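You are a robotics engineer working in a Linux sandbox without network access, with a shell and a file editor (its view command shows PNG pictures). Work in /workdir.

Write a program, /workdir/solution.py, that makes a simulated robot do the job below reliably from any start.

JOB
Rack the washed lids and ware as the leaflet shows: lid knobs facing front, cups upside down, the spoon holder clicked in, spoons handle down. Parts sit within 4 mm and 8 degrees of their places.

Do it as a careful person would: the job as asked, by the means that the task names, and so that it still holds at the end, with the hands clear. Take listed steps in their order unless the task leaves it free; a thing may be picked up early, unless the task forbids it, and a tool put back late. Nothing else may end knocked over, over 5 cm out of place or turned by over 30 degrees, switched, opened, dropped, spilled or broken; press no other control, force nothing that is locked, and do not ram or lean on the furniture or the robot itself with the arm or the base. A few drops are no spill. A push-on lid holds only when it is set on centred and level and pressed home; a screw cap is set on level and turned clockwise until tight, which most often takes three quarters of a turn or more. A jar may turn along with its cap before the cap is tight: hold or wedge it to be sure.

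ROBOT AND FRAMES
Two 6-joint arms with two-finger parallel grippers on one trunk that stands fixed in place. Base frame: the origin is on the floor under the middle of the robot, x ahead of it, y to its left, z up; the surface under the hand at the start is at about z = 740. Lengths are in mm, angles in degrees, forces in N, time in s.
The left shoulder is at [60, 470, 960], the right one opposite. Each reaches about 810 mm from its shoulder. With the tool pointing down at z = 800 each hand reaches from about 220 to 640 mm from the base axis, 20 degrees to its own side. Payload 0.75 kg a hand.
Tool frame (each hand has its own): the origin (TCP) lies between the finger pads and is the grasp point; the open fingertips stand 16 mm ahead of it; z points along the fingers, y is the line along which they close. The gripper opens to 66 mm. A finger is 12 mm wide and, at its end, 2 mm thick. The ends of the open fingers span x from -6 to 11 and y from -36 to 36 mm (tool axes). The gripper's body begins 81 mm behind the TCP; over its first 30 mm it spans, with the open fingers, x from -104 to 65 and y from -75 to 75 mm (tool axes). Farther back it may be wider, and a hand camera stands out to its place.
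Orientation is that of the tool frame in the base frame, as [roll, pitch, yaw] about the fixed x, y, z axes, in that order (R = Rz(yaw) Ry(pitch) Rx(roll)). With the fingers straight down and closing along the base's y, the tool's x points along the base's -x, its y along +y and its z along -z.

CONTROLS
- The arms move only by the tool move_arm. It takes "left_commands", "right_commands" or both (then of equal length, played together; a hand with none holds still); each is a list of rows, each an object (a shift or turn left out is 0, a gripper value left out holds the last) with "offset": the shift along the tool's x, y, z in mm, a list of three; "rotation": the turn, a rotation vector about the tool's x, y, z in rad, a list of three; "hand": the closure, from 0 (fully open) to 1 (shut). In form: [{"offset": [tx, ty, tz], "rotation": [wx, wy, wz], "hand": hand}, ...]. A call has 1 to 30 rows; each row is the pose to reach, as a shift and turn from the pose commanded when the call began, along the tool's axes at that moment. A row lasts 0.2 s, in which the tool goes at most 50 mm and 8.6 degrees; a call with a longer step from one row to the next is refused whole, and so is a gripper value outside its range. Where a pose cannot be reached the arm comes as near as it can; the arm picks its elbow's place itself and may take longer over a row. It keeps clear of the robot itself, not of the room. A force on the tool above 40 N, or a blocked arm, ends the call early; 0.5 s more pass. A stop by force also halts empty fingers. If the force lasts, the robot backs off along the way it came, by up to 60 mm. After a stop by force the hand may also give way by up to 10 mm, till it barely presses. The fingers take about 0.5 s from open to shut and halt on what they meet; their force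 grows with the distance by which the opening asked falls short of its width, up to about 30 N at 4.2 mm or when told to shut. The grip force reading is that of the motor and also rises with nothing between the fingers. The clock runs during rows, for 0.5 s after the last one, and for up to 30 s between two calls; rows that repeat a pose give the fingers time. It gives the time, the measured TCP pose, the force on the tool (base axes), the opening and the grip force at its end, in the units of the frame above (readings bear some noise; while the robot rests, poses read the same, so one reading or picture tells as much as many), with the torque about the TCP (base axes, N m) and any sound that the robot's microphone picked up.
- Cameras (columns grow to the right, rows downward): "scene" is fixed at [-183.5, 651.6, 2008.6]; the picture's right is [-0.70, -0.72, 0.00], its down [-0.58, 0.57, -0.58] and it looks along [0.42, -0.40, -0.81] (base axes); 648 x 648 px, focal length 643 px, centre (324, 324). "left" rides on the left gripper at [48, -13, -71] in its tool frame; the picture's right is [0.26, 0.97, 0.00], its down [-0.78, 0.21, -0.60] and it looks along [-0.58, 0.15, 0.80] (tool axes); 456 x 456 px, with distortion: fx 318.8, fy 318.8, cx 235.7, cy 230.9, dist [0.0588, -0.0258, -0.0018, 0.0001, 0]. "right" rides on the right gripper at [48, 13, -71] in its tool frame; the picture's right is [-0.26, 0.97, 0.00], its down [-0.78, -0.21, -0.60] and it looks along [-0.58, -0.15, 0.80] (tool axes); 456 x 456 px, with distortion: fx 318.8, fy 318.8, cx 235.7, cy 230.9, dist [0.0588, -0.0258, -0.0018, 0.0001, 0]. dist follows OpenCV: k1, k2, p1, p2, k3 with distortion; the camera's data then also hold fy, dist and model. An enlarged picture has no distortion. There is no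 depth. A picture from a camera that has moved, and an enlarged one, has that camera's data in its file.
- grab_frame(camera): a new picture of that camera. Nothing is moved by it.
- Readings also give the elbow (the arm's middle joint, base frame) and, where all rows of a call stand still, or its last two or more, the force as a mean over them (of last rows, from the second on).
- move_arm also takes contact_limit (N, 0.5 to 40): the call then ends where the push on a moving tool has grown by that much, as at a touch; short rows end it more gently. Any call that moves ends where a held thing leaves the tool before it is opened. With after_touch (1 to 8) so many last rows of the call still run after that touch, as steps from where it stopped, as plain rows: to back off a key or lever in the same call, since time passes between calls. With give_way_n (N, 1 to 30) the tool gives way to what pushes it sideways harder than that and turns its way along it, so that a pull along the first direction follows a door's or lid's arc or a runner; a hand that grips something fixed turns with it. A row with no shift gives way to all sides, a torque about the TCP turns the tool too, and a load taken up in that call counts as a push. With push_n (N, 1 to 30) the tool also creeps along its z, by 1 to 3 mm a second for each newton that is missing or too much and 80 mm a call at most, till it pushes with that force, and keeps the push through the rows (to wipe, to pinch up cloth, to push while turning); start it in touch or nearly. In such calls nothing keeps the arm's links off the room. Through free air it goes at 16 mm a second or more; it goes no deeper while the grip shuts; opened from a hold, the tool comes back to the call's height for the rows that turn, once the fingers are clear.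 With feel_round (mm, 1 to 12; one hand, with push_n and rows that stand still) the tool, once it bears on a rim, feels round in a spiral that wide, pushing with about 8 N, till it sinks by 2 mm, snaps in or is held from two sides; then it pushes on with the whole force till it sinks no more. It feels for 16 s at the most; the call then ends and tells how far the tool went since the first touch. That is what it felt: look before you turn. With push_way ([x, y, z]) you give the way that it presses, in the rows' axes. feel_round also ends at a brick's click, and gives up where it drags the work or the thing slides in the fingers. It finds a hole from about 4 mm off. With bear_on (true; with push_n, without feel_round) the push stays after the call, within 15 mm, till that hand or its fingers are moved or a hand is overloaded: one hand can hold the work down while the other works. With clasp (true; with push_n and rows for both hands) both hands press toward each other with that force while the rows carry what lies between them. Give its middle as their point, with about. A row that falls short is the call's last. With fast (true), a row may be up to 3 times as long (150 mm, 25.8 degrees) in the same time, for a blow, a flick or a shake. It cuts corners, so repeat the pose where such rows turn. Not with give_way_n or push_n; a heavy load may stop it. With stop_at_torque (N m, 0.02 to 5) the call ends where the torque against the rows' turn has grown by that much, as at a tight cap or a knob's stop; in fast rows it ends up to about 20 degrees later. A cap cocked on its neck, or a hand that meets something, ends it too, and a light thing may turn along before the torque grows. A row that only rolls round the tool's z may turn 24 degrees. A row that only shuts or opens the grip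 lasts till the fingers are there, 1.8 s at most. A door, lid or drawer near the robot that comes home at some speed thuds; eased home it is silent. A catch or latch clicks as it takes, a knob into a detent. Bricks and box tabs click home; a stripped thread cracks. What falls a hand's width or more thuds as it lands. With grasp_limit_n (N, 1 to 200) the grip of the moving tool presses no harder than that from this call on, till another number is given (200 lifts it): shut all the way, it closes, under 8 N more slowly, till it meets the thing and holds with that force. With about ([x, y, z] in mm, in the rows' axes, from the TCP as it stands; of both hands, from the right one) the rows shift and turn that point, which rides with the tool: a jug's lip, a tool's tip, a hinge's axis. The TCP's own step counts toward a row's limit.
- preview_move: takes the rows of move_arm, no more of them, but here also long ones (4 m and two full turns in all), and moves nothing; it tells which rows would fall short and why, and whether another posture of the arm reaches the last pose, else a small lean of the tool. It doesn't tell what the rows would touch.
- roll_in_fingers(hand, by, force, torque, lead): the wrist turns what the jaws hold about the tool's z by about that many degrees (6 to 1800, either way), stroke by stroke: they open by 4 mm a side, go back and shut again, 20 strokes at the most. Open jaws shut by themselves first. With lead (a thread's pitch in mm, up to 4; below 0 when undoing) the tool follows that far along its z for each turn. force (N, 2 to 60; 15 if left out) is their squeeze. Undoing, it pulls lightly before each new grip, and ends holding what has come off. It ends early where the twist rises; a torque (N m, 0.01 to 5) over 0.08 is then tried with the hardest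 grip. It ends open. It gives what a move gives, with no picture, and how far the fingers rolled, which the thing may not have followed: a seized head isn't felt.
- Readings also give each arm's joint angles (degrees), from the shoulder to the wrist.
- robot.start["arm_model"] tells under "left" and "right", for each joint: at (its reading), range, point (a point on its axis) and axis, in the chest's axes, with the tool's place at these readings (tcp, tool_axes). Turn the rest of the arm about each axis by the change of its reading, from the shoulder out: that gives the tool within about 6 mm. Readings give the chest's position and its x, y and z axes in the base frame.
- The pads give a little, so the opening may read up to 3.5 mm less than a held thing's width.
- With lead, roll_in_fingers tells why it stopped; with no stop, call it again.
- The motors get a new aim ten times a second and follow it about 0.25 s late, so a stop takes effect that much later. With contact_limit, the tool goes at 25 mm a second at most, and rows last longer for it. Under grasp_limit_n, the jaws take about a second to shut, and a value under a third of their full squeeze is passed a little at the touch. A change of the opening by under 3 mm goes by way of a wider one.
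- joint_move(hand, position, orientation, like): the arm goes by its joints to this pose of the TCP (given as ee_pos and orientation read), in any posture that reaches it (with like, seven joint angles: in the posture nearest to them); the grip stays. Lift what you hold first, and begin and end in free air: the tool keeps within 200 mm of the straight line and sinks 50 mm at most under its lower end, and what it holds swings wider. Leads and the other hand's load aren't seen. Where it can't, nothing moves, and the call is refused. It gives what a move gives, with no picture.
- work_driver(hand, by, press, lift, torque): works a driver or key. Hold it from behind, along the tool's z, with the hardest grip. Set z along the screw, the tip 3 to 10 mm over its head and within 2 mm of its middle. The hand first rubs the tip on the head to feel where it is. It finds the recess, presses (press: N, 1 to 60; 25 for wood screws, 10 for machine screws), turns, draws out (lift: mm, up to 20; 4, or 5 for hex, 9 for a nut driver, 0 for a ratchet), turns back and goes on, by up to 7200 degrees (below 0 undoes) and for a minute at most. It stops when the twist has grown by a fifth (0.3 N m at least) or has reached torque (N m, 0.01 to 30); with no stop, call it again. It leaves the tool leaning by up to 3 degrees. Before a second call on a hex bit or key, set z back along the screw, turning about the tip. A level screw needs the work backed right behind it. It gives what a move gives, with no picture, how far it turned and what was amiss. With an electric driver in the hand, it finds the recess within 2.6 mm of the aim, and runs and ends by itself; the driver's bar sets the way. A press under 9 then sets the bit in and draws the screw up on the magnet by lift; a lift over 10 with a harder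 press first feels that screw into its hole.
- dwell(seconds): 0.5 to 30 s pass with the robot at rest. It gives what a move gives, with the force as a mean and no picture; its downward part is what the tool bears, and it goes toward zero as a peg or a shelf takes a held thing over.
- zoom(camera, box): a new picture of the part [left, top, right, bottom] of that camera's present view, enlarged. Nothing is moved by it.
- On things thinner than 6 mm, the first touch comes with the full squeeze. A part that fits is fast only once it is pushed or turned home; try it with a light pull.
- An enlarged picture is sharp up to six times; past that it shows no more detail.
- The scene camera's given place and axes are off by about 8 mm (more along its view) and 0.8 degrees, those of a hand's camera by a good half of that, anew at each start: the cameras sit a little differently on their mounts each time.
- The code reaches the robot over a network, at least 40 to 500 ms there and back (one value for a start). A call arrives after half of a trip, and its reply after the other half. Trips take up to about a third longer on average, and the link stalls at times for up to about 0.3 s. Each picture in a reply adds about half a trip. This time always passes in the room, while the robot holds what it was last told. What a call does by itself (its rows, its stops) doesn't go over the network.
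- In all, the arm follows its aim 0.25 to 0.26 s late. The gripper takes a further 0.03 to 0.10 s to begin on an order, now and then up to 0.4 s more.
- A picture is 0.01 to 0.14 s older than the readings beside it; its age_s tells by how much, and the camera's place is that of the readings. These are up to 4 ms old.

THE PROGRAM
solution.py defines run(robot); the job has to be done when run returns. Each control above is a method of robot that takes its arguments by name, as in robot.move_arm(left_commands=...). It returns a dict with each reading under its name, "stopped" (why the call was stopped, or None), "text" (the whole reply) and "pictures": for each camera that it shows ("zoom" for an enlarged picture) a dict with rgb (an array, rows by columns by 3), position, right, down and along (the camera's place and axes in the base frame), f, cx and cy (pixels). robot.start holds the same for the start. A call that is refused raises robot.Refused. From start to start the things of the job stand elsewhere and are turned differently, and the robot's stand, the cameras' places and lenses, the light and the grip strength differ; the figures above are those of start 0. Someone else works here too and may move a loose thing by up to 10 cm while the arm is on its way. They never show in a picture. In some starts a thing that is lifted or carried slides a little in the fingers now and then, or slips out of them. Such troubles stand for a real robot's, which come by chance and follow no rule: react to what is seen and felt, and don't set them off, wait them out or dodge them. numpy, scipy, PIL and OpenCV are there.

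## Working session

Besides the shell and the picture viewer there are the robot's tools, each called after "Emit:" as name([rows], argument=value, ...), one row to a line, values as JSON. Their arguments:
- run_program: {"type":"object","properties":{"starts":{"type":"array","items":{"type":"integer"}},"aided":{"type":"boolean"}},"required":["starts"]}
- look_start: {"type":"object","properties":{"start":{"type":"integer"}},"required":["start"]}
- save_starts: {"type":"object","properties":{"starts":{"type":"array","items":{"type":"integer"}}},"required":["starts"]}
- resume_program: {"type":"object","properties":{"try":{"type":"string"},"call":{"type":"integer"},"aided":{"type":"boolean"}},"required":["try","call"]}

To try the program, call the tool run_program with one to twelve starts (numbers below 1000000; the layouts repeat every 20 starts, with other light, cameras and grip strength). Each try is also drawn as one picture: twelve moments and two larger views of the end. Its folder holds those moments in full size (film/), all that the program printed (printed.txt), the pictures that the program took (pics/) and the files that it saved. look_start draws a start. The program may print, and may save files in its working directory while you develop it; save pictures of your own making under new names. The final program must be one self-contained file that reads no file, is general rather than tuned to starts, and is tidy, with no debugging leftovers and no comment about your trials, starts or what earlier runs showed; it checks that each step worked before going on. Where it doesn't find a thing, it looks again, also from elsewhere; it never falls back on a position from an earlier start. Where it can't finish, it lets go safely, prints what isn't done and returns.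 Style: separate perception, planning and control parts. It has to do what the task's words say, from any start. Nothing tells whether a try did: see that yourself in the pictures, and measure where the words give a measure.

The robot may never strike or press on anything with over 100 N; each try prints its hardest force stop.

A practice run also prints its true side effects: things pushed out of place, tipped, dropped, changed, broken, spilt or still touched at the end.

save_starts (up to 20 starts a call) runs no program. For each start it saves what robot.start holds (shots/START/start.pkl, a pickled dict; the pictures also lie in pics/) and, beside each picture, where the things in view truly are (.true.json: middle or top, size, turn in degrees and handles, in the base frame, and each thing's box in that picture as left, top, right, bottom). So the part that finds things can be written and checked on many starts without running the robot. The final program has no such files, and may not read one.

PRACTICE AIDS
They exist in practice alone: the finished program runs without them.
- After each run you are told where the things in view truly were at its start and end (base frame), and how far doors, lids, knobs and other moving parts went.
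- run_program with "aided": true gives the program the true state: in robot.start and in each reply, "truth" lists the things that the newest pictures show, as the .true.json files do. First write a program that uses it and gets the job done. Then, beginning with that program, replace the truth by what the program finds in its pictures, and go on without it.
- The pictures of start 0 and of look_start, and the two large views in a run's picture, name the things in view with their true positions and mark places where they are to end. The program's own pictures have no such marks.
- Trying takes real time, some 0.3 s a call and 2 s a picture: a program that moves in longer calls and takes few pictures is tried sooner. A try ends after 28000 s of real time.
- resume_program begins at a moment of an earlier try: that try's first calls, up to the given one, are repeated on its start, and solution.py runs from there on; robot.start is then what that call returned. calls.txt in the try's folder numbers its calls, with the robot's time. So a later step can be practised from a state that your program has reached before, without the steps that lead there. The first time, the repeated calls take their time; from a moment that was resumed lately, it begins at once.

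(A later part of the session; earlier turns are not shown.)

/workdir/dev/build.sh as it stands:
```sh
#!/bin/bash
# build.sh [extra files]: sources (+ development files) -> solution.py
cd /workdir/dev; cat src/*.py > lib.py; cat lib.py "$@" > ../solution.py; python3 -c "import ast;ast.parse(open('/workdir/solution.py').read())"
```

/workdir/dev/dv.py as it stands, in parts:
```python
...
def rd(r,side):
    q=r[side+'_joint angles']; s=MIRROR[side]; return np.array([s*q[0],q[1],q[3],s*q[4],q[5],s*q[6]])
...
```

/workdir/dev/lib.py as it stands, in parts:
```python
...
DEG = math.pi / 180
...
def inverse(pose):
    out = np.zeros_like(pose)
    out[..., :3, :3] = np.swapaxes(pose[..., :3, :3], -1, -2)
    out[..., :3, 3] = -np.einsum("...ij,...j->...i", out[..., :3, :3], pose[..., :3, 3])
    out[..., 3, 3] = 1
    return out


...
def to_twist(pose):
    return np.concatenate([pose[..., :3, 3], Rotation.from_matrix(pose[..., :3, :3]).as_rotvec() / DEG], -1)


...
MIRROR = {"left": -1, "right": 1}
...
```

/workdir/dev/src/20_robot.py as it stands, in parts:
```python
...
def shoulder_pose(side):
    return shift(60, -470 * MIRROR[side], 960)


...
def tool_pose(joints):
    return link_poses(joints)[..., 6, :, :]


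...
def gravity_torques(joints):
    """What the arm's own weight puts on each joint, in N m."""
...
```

```bash
cd /workdir/dev; cat > f3.py <<'E'
from dv import *
M=pickle.load(open('/workdir/runs/006_start0/mov.pkl','rb')); prev=None
for m in M[:62]:
    if m.get('tag') is None: continue
    q=rd(m['r'],'right'); a=np.array(m['a'])
    print(m['tag'],'%.1f'%m['r']['time'],'dcmd',a-pa if prev is not None else '','dq',q-prev if prev is not None else gravity_torques(q),'lag',q-a); prev=q; pa=a
E
python3 f3.py
```

```text
f0 14.1 dcmd  dq [0.   7.83 3.75 0.12 0.46 0.  ] lag [ 0.26 -0.36  0.84  0.43  0.16  0.21]
dwell 15.3 dcmd [0. 0. 0. 0. 0. 0.] dq [0. 0. 0. 0. 0. 0.] lag [ 0.26 -0.36  0.84  0.43  0.16  0.21]
dwell 16.5 dcmd [0. 0. 0. 0. 0. 0.] dq [ 0.   0.  -0.1  0.   0.   0. ] lag [ 0.26 -0.36  0.74  0.43  0.16  0.21]
dwell 17.7 dcmd [0. 0. 0. 0. 0. 0.] dq [ 0.   0.   0.   0.  -0.1  0. ] lag [ 0.26 -0.36  0.74  0.43  0.06  0.21]
f1 18.6 dcmd [ 0.3  0.3 -0.3  0.3  0.3  0.3] dq [ 0.   0.2 -0.1  0.1  0.   0. ] lag [-0.04 -0.46  0.94  0.23 -0.24 -0.09]
f1 19.6 dcmd [ 0.3  0.3 -0.3  0.3  0.3  0.3] dq [ 0.2  0.6 -0.8  0.5  0.6  0.3] lag [-0.14 -0.16  0.44  0.43  0.06 -0.09]
f1 20.5 dcmd [ 0.3  0.3 -0.3  0.3  0.3  0.3] dq [ 0.4  0.3 -0.6 -0.1  0.6  0.5] lag [-0.04 -0.16  0.14  0.03  0.36  0.11]
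f1 21.4 dcmd [ 0.3  0.3 -0.3  0.3  0.3  0.3] dq [ 0.3  0.1  0.   0.5 -0.2  0.2] lag [-0.04 -0.36  0.44  0.23 -0.14  0.01]
f1 22.3 dcmd [ 0.3  0.3 -0.3  0.3  0.3  0.3] dq [ 0.1  0.3 -0.2  0.6  0.3  0.2] lag [-0.24 -0.36  0.54  0.53 -0.14 -0.09]
f1 23.2 dcmd [ 0.3  0.3 -0.3  0.3  0.3  0.3] dq [0.4 0.2 0.  0.  0.1 0.4] lag [-0.14 -0.46  0.84  0.23 -0.34  0.01]
f1 24.3 dcmd [ 0.3  0.3 -0.3  0.3  0.3  0.3] dq [ 0.3  0.3 -0.5  0.   0.5  0.5] lag [-0.14 -0.46  0.64 -0.07 -0.14  0.21]
f1 25.2 dcmd [ 0.3  0.3 -0.3  0.3  0.3  0.3] dq [ 0.3  0.3 -0.4  0.6  0.4  0.1] lag [-0.14 -0.46  0.54  0.23 -0.04  0.01]
f1 26.1 dcmd [ 0.3  0.3 -0.3  0.3  0.3  0.3] dq [ 0.2  0.3 -0.2  0.5  0.4  0.3] lag [-0.24 -0.46  0.64  0.43  0.06  0.01]
f1 27.0 dcmd [ 0.3  0.3 -0.3  0.3  0.3  0.3] dq [0.5 0.2 0.  0.  0.  0.3] lag [-0.04 -0.56  0.94  0.13 -0.24  0.01]
f1 27.9 dcmd [-0.3 -0.3  0.3 -0.3 -0.3 -0.3] dq [-0.1  0.1 -0.2  0.1  0.2 -0.3] lag [ 0.16 -0.16  0.44  0.53  0.26  0.01]
f1 28.8 dcmd [-0.3 -0.3  0.3 -0.3 -0.3 -0.3] dq [-0.2  0.   0.2 -0.6 -0.7 -0.2] lag [ 0.26  0.14  0.34  0.23 -0.14  0.11]
f1 29.8 dcmd [-0.3 -0.3  0.3 -0.3 -0.3 -0.3] dq [-0.5  0.   0.   0.  -0.1 -0.5] lag [ 0.06  0.44  0.04  0.53  0.06 -0.09]
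f1 30.6 dcmd [-0.3 -0.3  0.3 -0.3 -0.3 -0.3] dq [-0.2 -0.1  0.5 -0.5 -0.4 -0.3] lag [ 0.16  0.64  0.24  0.33 -0.04 -0.09]
f1 31.6 dcmd [-0.3 -0.3  0.3 -0.3 -0.3 -0.3] dq [-0.5  0.   0.   0.2  0.  -0.6] lag [-0.04  0.94 -0.06  0.83  0.26 -0.39]
f1 32.5 dcmd [-0.3 -0.3  0.3 -0.3 -0.3 -0.3] dq [-0.2  0.   0.3 -0.4 -0.4 -0.1] lag [ 0.06  1.24 -0.06  0.73  0.16 -0.19]
f1 33.4 dcmd [-0.3 -0.3  0.3 -0.3 -0.3 -0.3] dq [-0.4 -0.2  0.1 -0.3  0.  -0.2] lag [-0.04  1.34 -0.26  0.73  0.46 -0.09]
f1 34.3 dcmd [-0.3 -0.3  0.3 -0.3 -0.3 -0.3] dq [-0.3 -0.2  0.2  0.  -0.2 -0.8] lag [-0.04  1.44 -0.36  1.03  0.56 -0.59]
f1 35.2 dcmd [-0.3 -0.3  0.3 -0.3 -0.3 -0.3] dq [-0.3 -0.6  0.7 -0.4 -0.8  0. ] lag [-0.04  1.14  0.04  0.93  0.06 -0.29]
f1 36.1 dcmd [-0.3 -0.3  0.3 -0.3 -0.3 -0.3] dq [-0.3 -0.2  0.1 -0.3 -0.2 -0.2] lag [-0.04  1.24 -0.16  0.93  0.16 -0.19]
f1 37.0 dcmd [-0.3 -0.3  0.3 -0.3 -0.3 -0.3] dq [-0.2 -0.1  0.3 -0.5 -0.3 -0.2] lag [ 0.06  1.44 -0.16  0.73  0.16 -0.09]
f1 37.9 dcmd [-0.3 -0.3  0.3 -0.3 -0.3 -0.3] dq [-0.2 -0.4  0.3 -0.4 -0.2  0. ] lag [ 0.16  1.34 -0.16  0.63  0.26  0.21]
f1 38.8 dcmd [-0.3 -0.3  0.3 -0.3 -0.3 -0.3] dq [-0.3 -0.1  0.1 -0.2 -0.2 -0.8] lag [ 0.16  1.54 -0.36  0.73  0.36 -0.29]
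f1 39.7 dcmd [ 2.4  2.4 -2.4  2.4  2.4  2.4] dq [ 2.3  0.4 -1.2  1.8  1.8  2.6] lag [ 0.06 -0.46  0.84  0.13 -0.24 -0.09]
f1 40.6 dcmd [ 1.5  1.5 -1.5  1.5  1.5  1.5] dq [ 1.4  1.4 -1.3  1.6  1.2  1.5] lag [-0.04 -0.56  1.04  0.23 -0.54 -0.09]
f1 41.5 dcmd [-3. -3.  3. -3. -3. -3.] dq [-3.2 -0.8  1.3 -2.7 -1.9 -2.6] lag [-0.24  1.64 -0.66  0.53  0.56  0.31]
f1 42.5 dcmd [-3. -3.  3. -3. -3. -3.] dq [-3.  -3.1  3.1 -2.8 -3.3 -3.3] lag [-0.24  1.54 -0.56  0.73  0.26  0.01]
f1 43.3 dcmd [ 3.  3. -3.  3.  3.  3.] dq [ 3.5  0.9 -2.   2.3  3.   2.7] lag [ 0.26 -0.56  0.44  0.03  0.26 -0.29]
f2 44.5 dcmd [ 0.41  0.99  0.4  -1.56  1.09  0.54] dq [ 0.   1.1 -0.2 -0.9  0.8  0.4] lag [-0.16 -0.44 -0.16  0.69 -0.02 -0.43]
f2 45.5 dcmd [-1.06 -0.29  0.04  1.92 -1.05  0.12] dq [-0.9  0.   0.   1.7 -0.3  0.3] lag [ 0.   -0.15 -0.2   0.47  0.73 -0.25]
f2 46.7 dcmd [-0.24 -0.89 -1.02  0.37  0.01 -1.01] dq [-0.3  0.  -0.6  0.7 -0.1 -1.2] lag [-0.06  0.74  0.22  0.81  0.61 -0.44]
f2 47.8 dcmd [-0.05 -0.11  0.59 -1.05  1.51  1.56] dq [ 0.   0.  -0.1 -0.9  1.3  1.5] lag [-0.    0.85 -0.47  0.96  0.41 -0.5 ]
f2 48.9 dcmd [-2.32 -1.96 -0.22 -0.18 -1.3  -0.95] dq [-2.5 -1.1  0.  -0.6 -1.2 -0.5] lag [-0.19  1.71 -0.25  0.53  0.51 -0.05]
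f2 50.2 dcmd [ 5.79  0.93 -0.24  2.96  0.52  0.53] dq [ 5.9  0.  -1.1  3.1  0.8  0. ] lag [-0.08  0.78 -1.11  0.67  0.79 -0.59]
f2 51.3 dcmd [-3.16 -0.64  0.65 -2.32 -2.25 -1.62] dq [-3.5  0.   0.2 -2.3 -1.9 -1.5] lag [-0.42  1.42 -1.56  0.69  1.14 -0.47]
f2 52.4 dcmd [ 0.53  0.84 -0.32 -0.02  1.52  0.21] dq [0.6 0.  0.3 0.1 1.  0. ] lag [-0.35  0.58 -0.94  0.81  0.62 -0.68]
f2 53.5 dcmd [ 0.8   2.2   0.5  -1.1   0.84  0.01] dq [ 0.9  1.4  0.7 -1.   0.7  0.2] lag [-0.25 -0.23 -0.75  0.91  0.48 -0.49]
f2 54.6 dcmd [ 0.34 -2.36  0.71  0.96 -2.38  0.23] dq [ 0.5 -0.5  0.6  0.6 -2.   0.2] lag [-0.1   1.63 -0.86  0.55  0.86 -0.51]
f2 55.7 dcmd [-0.99  1.61 -2.28 -1.3   1.74 -0.18] dq [-1.  -0.1 -0.8 -1.1  0.6  0.3] lag [-0.11 -0.08  0.62  0.75 -0.28 -0.03]
f2 56.8 dcmd [ 0.22  0.58 -0.8   1.63  1.23  0.2 ] dq [ 0.2  0.5 -1.   1.4  1.4  0.2] lag [-0.12 -0.17  0.42  0.52 -0.11 -0.03]
f2 57.9 dcmd [-1.26 -0.01  2.28  0.77 -1.88 -1.42] dq [-1.1  0.   1.7  1.  -1.4 -1.9] lag [ 0.03 -0.16 -0.16  0.75  0.38 -0.51]
f2 59.0 dcmd [ 0.84 -1.44  0.63 -0.84 -1.54  0.34] dq [ 0.7  0.   0.5 -1.1 -1.5  0.5] lag [-0.11  1.28 -0.29  0.49  0.42 -0.36]
f2 60.1 dcmd [ 1.19  1.35 -1.7  -0.23  2.49  2.  ] dq [ 1.1 -0.1 -0.8  0.   2.2  1.7] lag [-0.2  -0.17  0.61  0.73  0.13 -0.65]
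f2 61.2 dcmd [-0.01 -0.51  0.65 -0.31  0.73 -3.26] dq [ 0.   0.1 -0.1 -0.5  0.9 -2.7] lag [-0.19  0.44 -0.15  0.54  0.3  -0.09]
f2 62.3 dcmd [-1.22 -0.27 -1.6   0.71 -2.05  3.74] dq [-1.  -0.1 -0.7  0.7 -2.1  3.6] lag [ 0.03  0.6   0.75  0.53  0.24 -0.23]
f2 63.4 dcmd [ 0.02  0.76  3.17  0.06 -0.27 -2.85] dq [-0.1  0.   2.3  0.1 -0.2 -2.8] lag [-0.09 -0.16 -0.12  0.57  0.31 -0.17]
f2 64.6 dcmd [ 2.25 -0.94 -2.29 -0.29  0.82  2.84] dq [ 2.6  0.  -1.4 -0.5  0.5  3. ] lag [ 0.25  0.78  0.77  0.35 -0.01 -0.01]
f2 65.7 dcmd [-2.06  0.15 -0.03  0.39 -1.01 -0.22] dq [-2.3  0.  -0.1  0.  -0.7  0. ] lag [ 0.02  0.63  0.7  -0.04  0.3   0.21]
f2 66.8 dcmd [ 1.79 -1.85 -2.1   0.18  4.3  -2.  ] dq [ 1.8 -1.1 -2.4  0.6  4.2 -2.4] lag [ 0.03  1.37  0.4   0.39  0.2  -0.19]
f2 68.1 dcmd [-3.33  2.54  1.95 -1.35 -3.48  1.84] dq [-3.4  0.7  1.3 -1.3 -3.4  2. ] lag [-0.04 -0.46 -0.25  0.43  0.28 -0.03]
f2 69.2 dcmd [ 1.01 -0.37  0.8  -0.41  0.03 -1.78] dq [ 1.1  0.   0.8 -0.4  0.  -1.6] lag [ 0.05 -0.09 -0.25  0.44  0.25  0.15]
f2 70.3 dcmd [ 0.49 -1.68 -1.1   2.76  0.32  1.08] dq [ 0.4 -0.4 -0.1  2.2  0.   1.1] lag [-0.05  1.19  0.75 -0.12 -0.07  0.17]
f2 71.4 dcmd [ 0.61  0.84  1.04 -1.24  0.4  -1.33] dq [ 0.5  0.   0.  -0.5  0.6 -1.4] lag [-0.15  0.35 -0.29  0.62  0.12  0.1 ]
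f0 74.1 dcmd [-21.22 -40.15  52.1   10.02  17.14  -4.66] dq [-21.2 -40.   52.3   9.8  16.6  -5.4] lag [-0.13  0.5  -0.08  0.4  -0.42 -0.63]
dwell 75.3 dcmd [0. 0. 0. 0. 0. 0.] dq [0.  0.  0.  0.1 0.  0. ] lag [-0.13  0.5  -0.08  0.5  -0.42 -0.63]
dwell 76.5 dcmd [0. 0. 0. 0. 0. 0.] dq [ 0.  -0.1  0.1  0.   0.   0. ] lag [-0.13  0.4   0.02  0.5  -0.42 -0.63]
```

```bash
cd /workdir; head -c 900 runs/006_start0/calls.txt; cat > dev/e1.py <<'E'

def run(robot):
    np.set_printoptions(precision=2,suppress=True,linewidth=200)
    side='right'
    def rd(r):
        q=r[side+'_joint angles']; s=MIRROR[side]; return np.array([s*q[0],q[1],q[3],s*q[4],q[5],s*q[6]])
    def jm(a):
        T=shoulder_pose(side)@tool_pose(a)
        r=robot.joint_move(hand=side,position=T[:3,3].tolist(),orientation=Rotation.from_matrix(T[:3,:3]).as_euler('xyz',degrees=True).tolist(),like=[a[0],a[1],0,a[2],a[3],a[4],a[5]])
        print('jm',r['time'],rd(r)-a,r['text'][:200].replace('\n','|') if a[0]==20 else ''); return r
    a=np.array([20,25,50,0,80,0.]); jm(a); 
    state={'a':a}
    def go(b,n=1,tag=''):
        x=to_twist(inverse(tool_pose(state['a']))@tool_pose(b)); r=robot.move_arm(right_commands=[dict(offset=x[:3].tolist(),rotation=(x[3:]*DEG).tolist())]*n)
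        state['a']=b; print(tag,'%.1f'%r['time'],'cmd',b-a,'lag',rd(r)-b,r['right_ft_force'])
    for i in range(4): go(a,1,'zero')
    for i in range(1,14): go(a+[.05*i,0,0,0,0,0],1,'waist')
    for i in range(4):
        go(a+[2,0,0,0,0,0],1,'w+'); go(a,1,'w-')
    for i in range(3):
        go(a+[2,0,0,0,0,0],4,'w+4'); go(a,4,'w-4')
    for i in range(1,12): go(a+[0,0,-.15*i,0,0,0],1,'elbow')
    jm(a+[1,0,0,0,0,0]); state['a']=a+[1,0,0,0,0,0]; go(state['a'],1,'zero'); go(state['a'],1,'zero')
    r=robot.grab_frame(camera='right'); print(list(r.keys()),r['time'])
    r=robot.zoom(camera='right',box=[100,100,200,200]); print(list(r.keys()),r['time'])
    r=robot.move_arm(right_commands=[dict(hand=1.)]); print(r['time'],r['right_width'],r['right_gripper_force'])
    for h in(.9,.8,.6,.5,.3,.1):
        r=robot.move_arm(right_commands=[dict(hand=h)]); print(h,r['time'],r['right_width'],r['right_gripper_force'])
E
dev/build.sh e1.py
```

```text
1 4.0 s move_arm
2 8.8 s move_arm
3 14.1 s move_arm
4 15.3 s dwell
5 16.5 s dwell
6 17.7 s dwell
7 18.6 s move_arm
8 19.6 s move_arm
9 20.5 s move_arm
10 21.4 s move_arm
11 22.3 s move_arm
12 23.2 s move_arm
13 24.3 s move_arm
14 25.2 s move_arm
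15 26.1 s move_arm
16 27.0 s move_arm
17 27.9 s move_arm
18 28.8 s move_arm
19 29.8 s move_arm
20 30.6 s move_arm
21 31.6 s move_arm
22 32.5 s move_arm
23 33.4 s move_arm
24 34.3 s move_arm
25 35.2 s move_arm
26 36.1 s move_arm
27 37.0 s move_arm
28 37.9 s move_arm
29 38.8 s move_arm
30 39.7 s move_arm
31 40.6 s move_arm
32 41.5 s move_arm
33 42.5 s move_arm
34 43.3 s move_arm
35 44.5 s move_arm
36 45.5 s move_arm
37 46.7 s move_arm
38 47.8 s move_arm
39 48.9 s move_arm
40 50.2 s move_arm
41 51.3 s move_arm
42 52.4 s move_arm
43 53.5 s move_arm
44 54.6 s move_arm
45 55.7 s move_arm
46 56.8 s move_arm
47 57.9 s move_arm
48 59.0 s move_arm
49 60.1 
```

Emit:
run_program(starts=[0], aided=true)

```text
start 0: the program crashed; ended at 46 s after 47 calls; force stops 0; side effects: none; picture: runs/007_start0/film.png
truly, at the start (base frame, mm): draining rack middle [464.0, 62.0, 786.0], turned -89.0 degrees; side plate middle [603.0, -280.0, 752.0], turned -91.0 degrees; large pot lid middle [578.0, 380.0, 771.0], turned -89.0 degrees; medium pot lid middle [390.0, 367.0, 770.0], turned -89.0 degrees; small pot lid middle [377.0, 534.0, 769.0], turned -89.0 degrees; tea tumbler middle [751.0, 474.0, 782.0], turned -30.0 degrees; tea tumbler middle [551.0, 563.0, 786.0], turned -89.0 degrees; tea tumbler middle [482.0, 506.0, 786.0], turned -89.0 degrees; chutney bowl middle [434.0, -424.0, 761.0], turned -33.0 degrees; chutney bowl middle [442.0, -543.0, 757.0], turned 129.0 degrees; dessert spoon middle [367.0, -262.0, 754.0], turned -91.0 degrees; dessert spoon middle [410.0, -263.0, 754.0], turned -91.0 degrees; dessert spoon middle [453.0, -264.0, 754.0], turned -91.0 degrees; dessert spoon middle [496.0, -265.0, 754.0], turned -91.0 degrees; spoon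 holder middle [603.0, -446.0, 777.0], turned -1.0 degrees; orange tray middle [515.0, -344.0, 747.0], turned -91.0 degrees
truly, at the end (base frame, mm): draining rack middle [464.0, 62.0, 786.0], turned -89.0 degrees; side plate middle [603.0, -280.0, 752.0], turned -91.0 degrees; large pot lid middle [578.0, 380.0, 771.0], turned -89.0 degrees; medium pot lid middle [390.0, 367.0, 770.0], turned -89.0 degrees; small pot lid middle [377.0, 534.0, 769.0], turned -89.0 degrees; tea tumbler middle [751.0, 474.0, 782.0], turned -30.0 degrees; tea tumbler middle [551.0, 563.0, 786.0], turned -89.0 degrees; tea tumbler middle [482.0, 506.0, 786.0], turned -89.0 degrees; chutney bowl middle [434.0, -424.0, 761.0], turned -33.0 degrees; chutney bowl middle [442.0, -543.0, 757.0], turned 129.0 degrees; dessert spoon middle [367.0, -262.0, 754.0], turned -91.0 degrees; dessert spoon middle [410.0, -263.0, 754.0], turned -91.0 degrees; dessert spoon middle [453.0, -264.0, 754.0], turned -91.0 degrees; dessert spoon middle [496.0, -265.0, 754.0], turned -91.0 degrees; spoon holder middle [603.0, -446.0, 777.0], turned -1.0 degrees; orange tray middle [515.0, -344.0, 747.0], turned -91.0 degrees
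 [-14.4, -5.3, -7.6]
w- 24.2 cmd [0. 0. 0. 0. 0. 0.] lag [ 0.   0.6  0.7  0.  -0.2 -0.2] [4.6, 2.8, 5.1]
w+4 25.7 cmd [2. 0. 0. 0. 0. 0.] lag [ 0.1  0.6  1.   0.  -0.3 -0.1] [9.8, 3.7, 7.7]
w-4 27.2 cmd [0. 0. 0. 0. 0. 0.] lag [ 0.1  0.6  1.  -0.1 -0.2 -0.1] [-11.2, -4.5, -6.6]
w+4 28.7 cmd [2. 0. 0. 0. 0. 0.] lag [ 0.   0.6  1.   0.  -0.1 -0.1] [-12.9, -4.8, -7.8]
w-4 30.2 cmd [0. 0. 0. 0. 0. 0.] lag [ 0.   0.7  0.9  0.  -0.2 -0.1] [0.5, 0.2, 1.8]
w+4 31.7 cmd [2. 0. 0. 0. 0. 0.] lag [ 0.1  0.8  0.3  0.   0.2 -0.1] [-18.3, -7.5, -10.1]
w-4 33.2 cmd [0. 0. 0. 0. 0. 0.] lag [ 0.1  0.9  0.2  0.   0.5 -0.1] [-13.4, -5.8, -7.6]
elbow 34.1 cmd [ 0.    0.   -0.15  0.    0.    0.  ] lag [ 0.1   0.9   0.35  0.1   0.5  -0.1 ] [-12.3, -3.5, -5.9]
elbow 35.0 cmd [ 0.   0.  -0.3  0.   0.   0. ] lag [ 0.1  0.9  0.5 -0.1  0.4 -0.1] [-9.2, -4.1, -4.8]
elbow 35.9 cmd [ 0.    0.   -0.45  0.    0.    0.  ] lag [ 0.1   0.9   0.35 -0.1   0.4  -0.1 ] [-16.8, -5.5, -9.3]
elbow 36.8 cmd [ 0.   0.  -0.6  0.   0.   0. ] lag [ 0.1  0.9  0.3  0.   0.4 -0.1] [-12.8, -4.3, -6.0]
elbow 37.7 cmd [ 0.    0.   -0.75  0.    0.    0.  ] lag [ 0.1   0.9   0.35  0.    0.4  -0.1 ] [-12.4, -3.5, -5.7]
elbow 38.6 cmd [ 0.   0.  -0.9  0.   0.   0. ] lag [ 0.1  1.1 -0.2  0.   0.7 -0.1] [-18.8, -6.0, -11.6]
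elbow 39.5 cmd [ 0.    0.   -1.05  0.    0.    0.  ] lag [ 0.1   1.1  -0.05 -0.1   0.2  -0.1 ] [10.8, 4.7, 7.8]
elbow 40.4 cmd [ 0.   0.  -1.2  0.   0.   0. ] lag [ 0.1  1.1  0.1 -0.1  0.2 -0.1] [-3.5, -2.1, -2.9]
elbow 41.3 cmd [ 0.    0.   -1.35  0.    0.    0.  ] lag [ 0.1   1.1   0.25 -0.1   0.4  -0.1 ] [-12.3, -4.9, -8.1]
elbow 42.2 cmd [ 0.   0.  -1.5  0.   0.   0. ] lag [ 0.1  1.1  0.  -0.1  0.7 -0.1] [-16.4, -6.6, -8.9]
elbow 43.1 cmd [ 0.    0.   -1.65  0.    0.    0.  ] lag [ 0.1   1.1  -0.35  0.    0.9  -0.1 ] [-5.2, -2.0, -2.6]
jm 44.1 [-0.1  1.2  0.4  0.   0.  -0.1] 
zero 45.0 cmd [1. 0. 0. 0. 0. 0.] lag [-0.1  1.1  0.4  0.   0.  -0.1] [-0.4, -0.5, -2.2]
zero 45.9 cmd [1. 0. 0. 0. 0. 0.] lag [-0.1  1.1  0.4  0.   0.  -0.1] [0.6, 0.4, -1.8]
Traceback (most recent call last):
  File "solution.py", line 827, in run
    r=robot.grab_frame(camera='right'); print(list(r.keys()),r['time'])
                                                             ~^^^^^^^^
KeyError: 'time'
```

```bash
cd /workdir; cat runs/007_start0/printed.txt | head -28
```

```text
jm 1.5 [-0.1  0.3  1.  -0.2  0.3  0.4] time: 1.5|left_ee_pos: [315.6, 158.7, 1066.4]|left_orientation: [179.4, -0.5, 179.8]|left_ft_force: [-0.2, 2.4, -0.3]|left_moment: [-0.16, -0.01, 0.0]|left_width: 65.9|left_gripper_force: 0.1|left_joi
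zero 2.4 cmd [0. 0. 0. 0. 0. 0.] lag [-0.1  0.4  1.  -0.2  0.3  0. ] [-17.3, -6.0, -7.7]
zero 3.3 cmd [0. 0. 0. 0. 0. 0.] lag [-0.1  0.4  0.9 -0.2  0.3  0. ] [-15.9, -6.1, -6.6]
zero 4.2 cmd [0. 0. 0. 0. 0. 0.] lag [-0.1  0.4  0.9 -0.2  0.3  0. ] [-14.5, -5.9, -5.6]
zero 5.1 cmd [0. 0. 0. 0. 0. 0.] lag [-0.1  0.4  0.9 -0.2  0.2  0. ] [-13.2, -4.9, -6.5]
waist 6.0 cmd [0.05 0.   0.   0.   0.   0.  ] lag [-0.15  0.4   0.9  -0.2   0.2   0.  ] [-13.1, -5.3, -5.8]
waist 6.9 cmd [0.1 0.  0.  0.  0.  0. ] lag [-0.1  0.5  0.7 -0.2  0.2  0. ] [-17.3, -6.8, -9.0]
waist 7.8 cmd [0.15 0.   0.   0.   0.   0.  ] lag [-0.05  0.5   0.6  -0.2   0.2   0.  ] [-1.4, -1.2, 0.3]
waist 8.7 cmd [0.2 0.  0.  0.  0.  0. ] lag [-0.1  0.5  0.6 -0.2  0.2  0. ] [-2.2, -0.9, 0.8]
waist 9.6 cmd [0.25 0.   0.   0.   0.   0.  ] lag [-0.05  0.5   0.6  -0.2   0.1   0.  ] [-6.3, -3.0, -2.2]
waist 10.5 cmd [0.3 0.  0.  0.  0.  0. ] lag [ 0.   0.5  0.6 -0.2  0.1  0.1] [-3.5, -1.1, -0.9]
waist 11.4 cmd [0.35 0.   0.   0.   0.   0.  ] lag [-0.05  0.6   0.6  -0.2   0.1   0.1 ] [-9.5, -5.0, -4.4]
waist 12.3 cmd [0.4 0.  0.  0.  0.  0. ] lag [-0.1  0.6  0.6 -0.2  0.2 -0.1] [-13.4, -5.2, -7.1]
waist 13.2 cmd [0.45 0.   0.   0.   0.   0.  ] lag [-0.15  0.6   0.6  -0.2   0.2  -0.1 ] [-11.8, -5.0, -7.4]
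waist 14.1 cmd [0.5 0.  0.  0.  0.  0. ] lag [-0.2  0.6  0.5 -0.2  0.2 -0.1] [-12.5, -5.5, -6.3]
waist 15.0 cmd [0.55 0.   0.   0.   0.   0.  ] lag [-0.15  0.6   0.5  -0.2   0.2  -0.1 ] [-4.7, -1.3, -2.0]
waist 15.9 cmd [0.6 0.  0.  0.  0.  0. ] lag [-0.1  0.6  0.5 -0.2  0.3 -0.1] [-11.6, -4.1, -5.7]
waist 16.8 cmd [0.65 0.   0.   0.   0.   0.  ] lag [-0.15  0.6   0.5  -0.2   0.3  -0.1 ] [-10.2, -5.5, -6.2]
w+ 17.7 cmd [2. 0. 0. 0. 0. 0.] lag [-0.1  0.6  1.2 -0.2 -0.4  0. ] [15.0, 6.1, 8.3]
w- 18.6 cmd [0. 0. 0. 0. 0. 0.] lag [-0.3  0.6  1.3  0.1 -0.4 -0.3] [-4.1, -1.7, -4.6]
w+ 19.6 cmd [2. 0. 0. 0. 0. 0.] lag [-0.3  0.6  1.2  0.1 -0.4 -0.2] [-9.1, -3.8, -5.8]
w- 20.5 cmd [0. 0. 0. 0. 0. 0.] lag [-0.2  0.6  0.8  0.2  0.2 -0.5] [-12.3, -4.8, -7.3]
w+ 21.4 cmd [2. 0. 0. 0. 0. 0.] lag [-0.1  0.6  0.8  0.1 -0.1 -0.2] [-1.2, -0.1, -0.8]
w- 22.3 cmd [0. 0. 0. 0. 0. 0.] lag [-0.1  0.6  0.8  0.1  0.  -0.3] [-6.5, -2.5, -4.1]
w+ 23.2 cmd [2. 0. 0. 0. 0. 0.] lag [ 0.   0.6  0.8  0.   0.1 -0.2] [-14.4, -5.3, -7.6]
w- 24.2 cmd [0. 0. 0. 0. 0. 0.] lag [ 0.   0.6  0.7  0.  -0.2 -0.2] [4.6, 2.8, 5.1]
w+4 25.7 cmd [2. 0. 0. 0. 0. 0.] lag [ 0.1  0.6  1.   0.  -0.3 -0.1] [9.8, 3.7, 7.7]
w-4 27.2 cmd [0. 0. 0. 0. 0. 0.] lag [ 0.1  0.6  1.  -0.1 -0.2 -0.1] [-11.2, -4.5, -6.6]
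```

```bash
cd /workdir; python3 - <<'E'
s=open('dev/e1.py').read()
a=s.index("    for i in range(4): go(a,1,'zero')"); b=s.index("    r=robot.grab_frame")
s=s[:a]+'''    for i in range(1,9): go(a+[.001*i,0,0,0,0,0],1,'tiny')
    for i in range(1,9): go(a+[.01*i,0,0,0,0,0],1,'small')
    for i in range(4): jm(a+[2,0,0,0,0,0]); jm(a+[.001,0,0,0,0,0])
    for i in range(1,12): jm(a+[.001,0,-.15*i,0,0,0])
    state['a']=a+[.001,0,-.15*i,0,0,0]
    def path(bs,tag):
        X=[to_twist(inverse(tool_pose(state['a']))@tool_pose(b)) for b in bs]; r=robot.move_arm(right_commands=[dict(offset=x[:3].tolist(),rotation=(x[3:]*DEG).tolist()) for x in X])
        state['a']=b=bs[-1]; print(tag,'%.1f'%r['time'],'cmd',b-a,'lag',rd(r)-b,r['right_ft_force'])
    w=np.array([1,0,0,0,0,0.])
    for i in range(4):
        path([a+w*t for t in(1,1.7,1.9,1.97,2)],'geo+'); path([a+w*(2-t) for t in(1,1.7,1.9,1.97,2)],'geo-')
    for i in range(4):
        path([a+w*t for t in np.linspace(.2,2,10)],'lin+'); path([a+w*(2-t) for t in np.linspace(.2,2,10)],'lin-')
'''+s[b:]
s=s.replace("print(list(r.keys()),r['time'])","print(list(r.keys()))").replace("r['text'][:200].replace('\\n','|') if a[0]==20 else ''","r['right_ft_force']")
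open('dev/e1.py','w').write(s)
E
dev/build.sh e1.py
```

```text
(no output)
```

Emit:
run_program(starts=[0], aided=true)

```text
start 0: the program ran to its end; ended at 80 s after 61 calls; force stops 0; side effects: none; picture: runs/008_start0/film.png
truly, at the start (base frame, mm): draining rack middle [464.0, 62.0, 786.0], turned -89.0 degrees; side plate middle [603.0, -280.0, 752.0], turned -91.0 degrees; large pot lid middle [578.0, 380.0, 771.0], turned -89.0 degrees; medium pot lid middle [390.0, 367.0, 770.0], turned -89.0 degrees; small pot lid middle [377.0, 534.0, 769.0], turned -89.0 degrees; tea tumbler middle [751.0, 474.0, 782.0], turned -30.0 degrees; tea tumbler middle [551.0, 563.0, 786.0], turned -89.0 degrees; tea tumbler middle [482.0, 506.0, 786.0], turned -89.0 degrees; chutney bowl middle [434.0, -424.0, 761.0], turned -33.0 degrees; chutney bowl middle [442.0, -543.0, 757.0], turned 129.0 degrees; dessert spoon middle [367.0, -262.0, 754.0], turned -91.0 degrees; dessert spoon middle [410.0, -263.0, 754.0], turned -91.0 degrees; dessert spoon middle [453.0, -264.0, 754.0], turned -91.0 degrees; dessert spoon middle [496.0, -265.0, 754.0], turned -91.0 degrees; spoon holder middle [603.0, -446.0, 777.0], turned -1.0 degrees; orange tray middle [515.0, -344.0, 747.0], turned -91.0 degrees
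truly, at the end (base frame, mm): draining rack middle [464.0, 62.0, 786.0], turned -89.0 degrees; side plate middle [603.0, -280.0, 752.0], turned -91.0 degrees; large pot lid middle [578.0, 380.0, 771.0], turned -89.0 degrees; medium pot lid middle [390.0, 367.0, 770.0], turned -89.0 degrees; small pot lid middle [377.0, 534.0, 769.0], turned -89.0 degrees; tea tumbler middle [751.0, 474.0, 782.0], turned -30.0 degrees; tea tumbler middle [551.0, 563.0, 786.0], turned -89.0 degrees; tea tumbler middle [482.0, 506.0, 786.0], turned -89.0 degrees; chutney bowl middle [434.0, -424.0, 761.0], turned -33.0 degrees; chutney bowl middle [442.0, -543.0, 757.0], turned 129.0 degrees; dessert spoon middle [367.0, -262.0, 754.0], turned -91.0 degrees; dessert spoon middle [410.0, -263.0, 754.0], turned -91.0 degrees; dessert spoon middle [453.0, -264.0, 754.0], turned -91.0 degrees; dessert spoon middle [496.0, -265.0, 754.0], turned -91.0 degrees; spoon holder middle [603.0, -446.0, 777.0], turned -1.0 degrees; orange tray middle [515.0, -344.0, 747.0], turned -91.0 degrees
-0.2  0.   0. ] [-8.3, -2.5, -3.6]
jm 22.5 [ 0.1  0.6  0.7 -0.3  0.   0. ] [-14.4, -5.7, -7.4]
jm 23.4 [ 0.1  0.6  0.5 -0.3  0.2  0. ] [-12.6, -5.0, -7.1]
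jm 24.4 [ 0.1   0.6   0.65 -0.2   0.1   0.  ] [-3.3, -0.8, -0.1]
jm 25.2 [ 0.1  0.6  0.8 -0.2  0.1  0. ] [-10.3, -3.2, -5.2]
jm 26.1 [ 0.1   0.6   0.35 -0.2   0.3   0.  ] [-19.0, -7.3, -10.9]
jm 27.1 [0.1 0.7 0.5 0.  0.  0. ] [7.3, 2.9, 5.9]
jm 27.9 [0.1  0.7  0.65 0.   0.   0.  ] [-1.3, -0.2, 0.9]
jm 28.9 [0.1 0.7 0.3 0.  0.4 0. ] [-19.5, -7.7, -10.7]
jm 29.8 [0.1  0.7  0.45 0.   0.5  0.  ] [-17.5, -5.5, -9.8]
jm 30.6 [ 0.1  0.7  0.5  0.1  0.3 -0.1] [-17.9, -6.1, -10.6]
jm 31.6 [ 0.1   0.7   0.45  0.1   0.4  -0.1 ] [-18.2, -6.3, -10.7]
jm 32.5 [ 0.1  0.7  0.6  0.   0.1 -0.1] [-2.3, -1.1, 0.3]
jm 33.4 [ 0.1   0.7   0.55  0.    0.2  -0.1 ] [-17.7, -6.4, -10.0]
geo+ 35.1 cmd [2. 0. 0. 0. 0. 0.] lag [-0.2  0.8  0.4 -0.1 -0.1 -0.2] [6.1, 2.1, 5.7]
geo- 36.8 cmd [0. 0. 0. 0. 0. 0.] lag [ 0.2  0.7  0.6 -0.2  0.  -0.1] [-8.4, -2.8, -4.6]
geo+ 38.5 cmd [2. 0. 0. 0. 0. 0.] lag [-0.2  0.8  0.5 -0.1  0.2 -0.2] [-12.5, -5.3, -7.1]
geo- 40.2 cmd [0. 0. 0. 0. 0. 0.] lag [ 0.2  0.8  0.5 -0.1  0.1 -0.2] [-2.0, -1.1, 0.1]
geo+ 41.9 cmd [2. 0. 0. 0. 0. 0.] lag [-0.1  0.8  0.5 -0.3  0.1  0.2] [-5.1, -2.5, -3.2]
geo- 43.6 cmd [0. 0. 0. 0. 0. 0.] lag [ 0.2  0.8  0.6 -0.1 -0.1 -0.1] [10.8, 4.5, 7.9]
geo+ 45.3 cmd [2. 0. 0. 0. 0. 0.] lag [-0.1  0.8  0.6 -0.2  0.1  0. ] [-15.6, -6.4, -9.2]
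geo- 47.0 cmd [0. 0. 0. 0. 0. 0.] lag [ 0.3  0.8  0.6 -0.1 -0.1 -0.1] [-3.0, -0.9, -1.5]
lin+ 49.8 cmd [2. 0. 0. 0. 0. 0.] lag [ 0.   0.8  0.6 -0.1  0.1  0.2] [-10.8, -3.9, -6.0]
lin- 52.4 cmd [0. 0. 0. 0. 0. 0.] lag [ 0.2  0.8  0.6  0.  -0.2 -0.2] [4.1, 1.1, 2.0]
lin+ 55.2 cmd [2. 0. 0. 0. 0. 0.] lag [-0.1  0.8  0.6 -0.1  0.1  0. ] [-0.2, 0.1, -0.2]
lin- 57.9 cmd [0. 0. 0. 0. 0. 0.] lag [ 0.2  0.8  0.3  0.1  0.1 -0.2] [-1.0, -1.0, -0.1]
lin+ 60.6 cmd [2. 0. 0. 0. 0. 0.] lag [-0.1  0.9  0.3  0.   0.3  0. ] [0.1, -0.9, 1.6]
lin- 63.3 cmd [0. 0. 0. 0. 0. 0.] lag [ 0.2  0.9  0.3  0.1  0.1 -0.2] [-6.2, -1.5, -2.8]
lin+ 66.0 cmd [2. 0. 0. 0. 0. 0.] lag [-0.2  0.9  0.3 -0.1  0.2  0. ] [-9.7, -3.7, -6.0]
lin- 68.7 cmd [0. 0. 0. 0. 0. 0.] lag [ 0.3  0.9  0.3  0.   0.3 -0.2] [-18.1, -7.0, -8.8]
['stopped', 'text', 'taken', 'truth', 'pictures']
['stopped', 'text', '4.61 times; it has an f, cx and cy of its own', 'truth', 'pictures']
70.6 0.0 22.4
0.9 72.2 6.1 0.2
0.8 73.3 12.9 0.0
0.6 75.2 26.0 0.1
0.5 76.8 33.1 0.1
0.3 78.3 46.0 0.0
0.1 79.8 59.1 0.0
```

```bash
cd /workdir; cat runs/008_start0/printed.txt | head -40
```

```text
jm 1.5 [-0.1  0.3  1.  -0.2  0.3  0.4] [-17.1, -6.4, -7.7]
tiny 2.4 cmd [0. 0. 0. 0. 0. 0.] lag [-0.1  0.4  1.  -0.2  0.3  0. ] [-17.3, -6.0, -7.7]
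tiny 3.3 cmd [0. 0. 0. 0. 0. 0.] lag [-0.1  0.4  0.9 -0.2  0.3  0. ] [-15.9, -6.1, -6.6]
tiny 4.2 cmd [0. 0. 0. 0. 0. 0.] lag [-0.1  0.4  0.9 -0.2  0.3  0. ] [-14.5, -5.9, -5.6]
tiny 5.1 cmd [0. 0. 0. 0. 0. 0.] lag [-0.1  0.4  0.9 -0.2  0.2  0. ] [-13.2, -4.9, -6.5]
tiny 6.0 cmd [0. 0. 0. 0. 0. 0.] lag [-0.11  0.4   0.9  -0.2   0.2   0.  ] [-13.5, -4.8, -5.0]
tiny 6.9 cmd [0.01 0.   0.   0.   0.   0.  ] lag [-0.11  0.4   0.8  -0.2   0.2   0.  ] [-12.1, -5.5, -4.7]
tiny 7.8 cmd [0.01 0.   0.   0.   0.   0.  ] lag [-0.01  0.4   0.8  -0.2   0.2   0.  ] [-11.8, -5.1, -3.9]
tiny 8.7 cmd [0.01 0.   0.   0.   0.   0.  ] lag [-0.01  0.5   0.8  -0.2   0.2   0.  ] [-10.8, -4.7, -4.2]
small 9.6 cmd [0.01 0.   0.   0.   0.   0.  ] lag [-0.01  0.5   0.8  -0.2   0.2   0.  ] [-10.3, -4.3, -4.0]
small 10.5 cmd [0.02 0.   0.   0.   0.   0.  ] lag [-0.02  0.5   0.7  -0.2   0.2   0.  ] [-10.1, -3.3, -4.4]
small 11.4 cmd [0.03 0.   0.   0.   0.   0.  ] lag [-0.03  0.5   0.7  -0.2   0.2   0.  ] [-4.8, -1.8, -1.8]
small 12.3 cmd [0.04 0.   0.   0.   0.   0.  ] lag [-0.04  0.5   0.7  -0.2   0.2   0.  ] [-2.9, -0.9, -0.6]
small 13.2 cmd [0.05 0.   0.   0.   0.   0.  ] lag [-0.05  0.5   0.7  -0.2   0.2   0.  ] [-3.8, -1.4, -0.4]
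small 14.1 cmd [0.06 0.   0.   0.   0.   0.  ] lag [-0.06  0.5   0.7  -0.2   0.2   0.  ] [-4.0, -1.3, -1.1]
small 15.0 cmd [0.07 0.   0.   0.   0.   0.  ] lag [-0.07  0.5   0.7  -0.2   0.2   0.  ] [-3.4, -0.6, -0.3]
small 15.9 cmd [0.08 0.   0.   0.   0.   0.  ] lag [-0.08  0.5   0.7  -0.2   0.2   0.  ] [-4.0, -1.0, -0.1]
jm 16.9 [ 0.   0.5  0.7 -0.1 -0.1  0. ] [3.1, 1.2, 4.1]
jm 17.8 [ 0.1  0.5  0.7 -0.1 -0.1  0. ] [-3.2, -1.3, -0.7]
jm 18.7 [ 0.1  0.5  0.7 -0.1 -0.1 -0.1] [-0.8, 0.3, 1.7]
jm 19.7 [ 0.1  0.5  0.7 -0.2 -0.1 -0.1] [-3.6, -2.0, -0.5]
jm 20.6 [ 0.2  0.5  0.7 -0.3 -0.1  0.1] [-6.8, -2.2, -2.4]
jm 21.6 [ 0.1  0.5  0.7 -0.2  0.   0. ] [-8.3, -2.5, -3.6]
jm 22.5 [ 0.1  0.6  0.7 -0.3  0.   0. ] [-14.4, -5.7, -7.4]
jm 23.4 [ 0.1  0.6  0.5 -0.3  0.2  0. ] [-12.6, -5.0, -7.1]
jm 24.4 [ 0.1   0.6   0.65 -0.2   0.1   0.  ] [-3.3, -0.8, -0.1]
jm 25.2 [ 0.1  0.6  0.8 -0.2  0.1  0. ] [-10.3, -3.2, -5.2]
jm 26.1 [ 0.1   0.6   0.35 -0.2   0.3   0.  ] [-19.0, -7.3, -10.9]
jm 27.1 [0.1 0.7 0.5 0.  0.  0. ] [7.3, 2.9, 5.9]
jm 27.9 [0.1  0.7  0.65 0.   0.   0.  ] [-1.3, -0.2, 0.9]
jm 28.9 [0.1 0.7 0.3 0.  0.4 0. ] [-19.5, -7.7, -10.7]
jm 29.8 [0.1  0.7  0.45 0.   0.5  0.  ] [-17.5, -5.5, -9.8]
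jm 30.6 [ 0.1  0.7  0.5  0.1  0.3 -0.1] [-17.9, -6.1, -10.6]
jm 31.6 [ 0.1   0.7   0.45  0.1   0.4  -0.1 ] [-18.2, -6.3, -10.7]
jm 32.5 [ 0.1  0.7  0.6  0.   0.1 -0.1] [-2.3, -1.1, 0.3]
jm 33.4 [ 0.1   0.7   0.55  0.    0.2  -0.1 ] [-17.7, -6.4, -10.0]
geo+ 35.1 cmd [2. 0. 0. 0. 0. 0.] lag [-0.2  0.8  0.4 -0.1 -0.1 -0.2] [6.1, 2.1, 5.7]
geo- 36.8 cmd [0. 0. 0. 0. 0. 0.] lag [ 0.2  0.7  0.6 -0.2  0.  -0.1] [-8.4, -2.8, -4.6]
geo+ 38.5 cmd [2. 0. 0. 0. 0. 0.] lag [-0.2  0.8  0.5 -0.1  0.2 -0.2] [-12.5, -5.3, -7.1]
geo- 40.2 cmd [0. 0. 0. 0. 0. 0.] lag [ 0.2  0.8  0.5 -0.1  0.1 -0.2] [-2.0, -1.1, 0.1]
```

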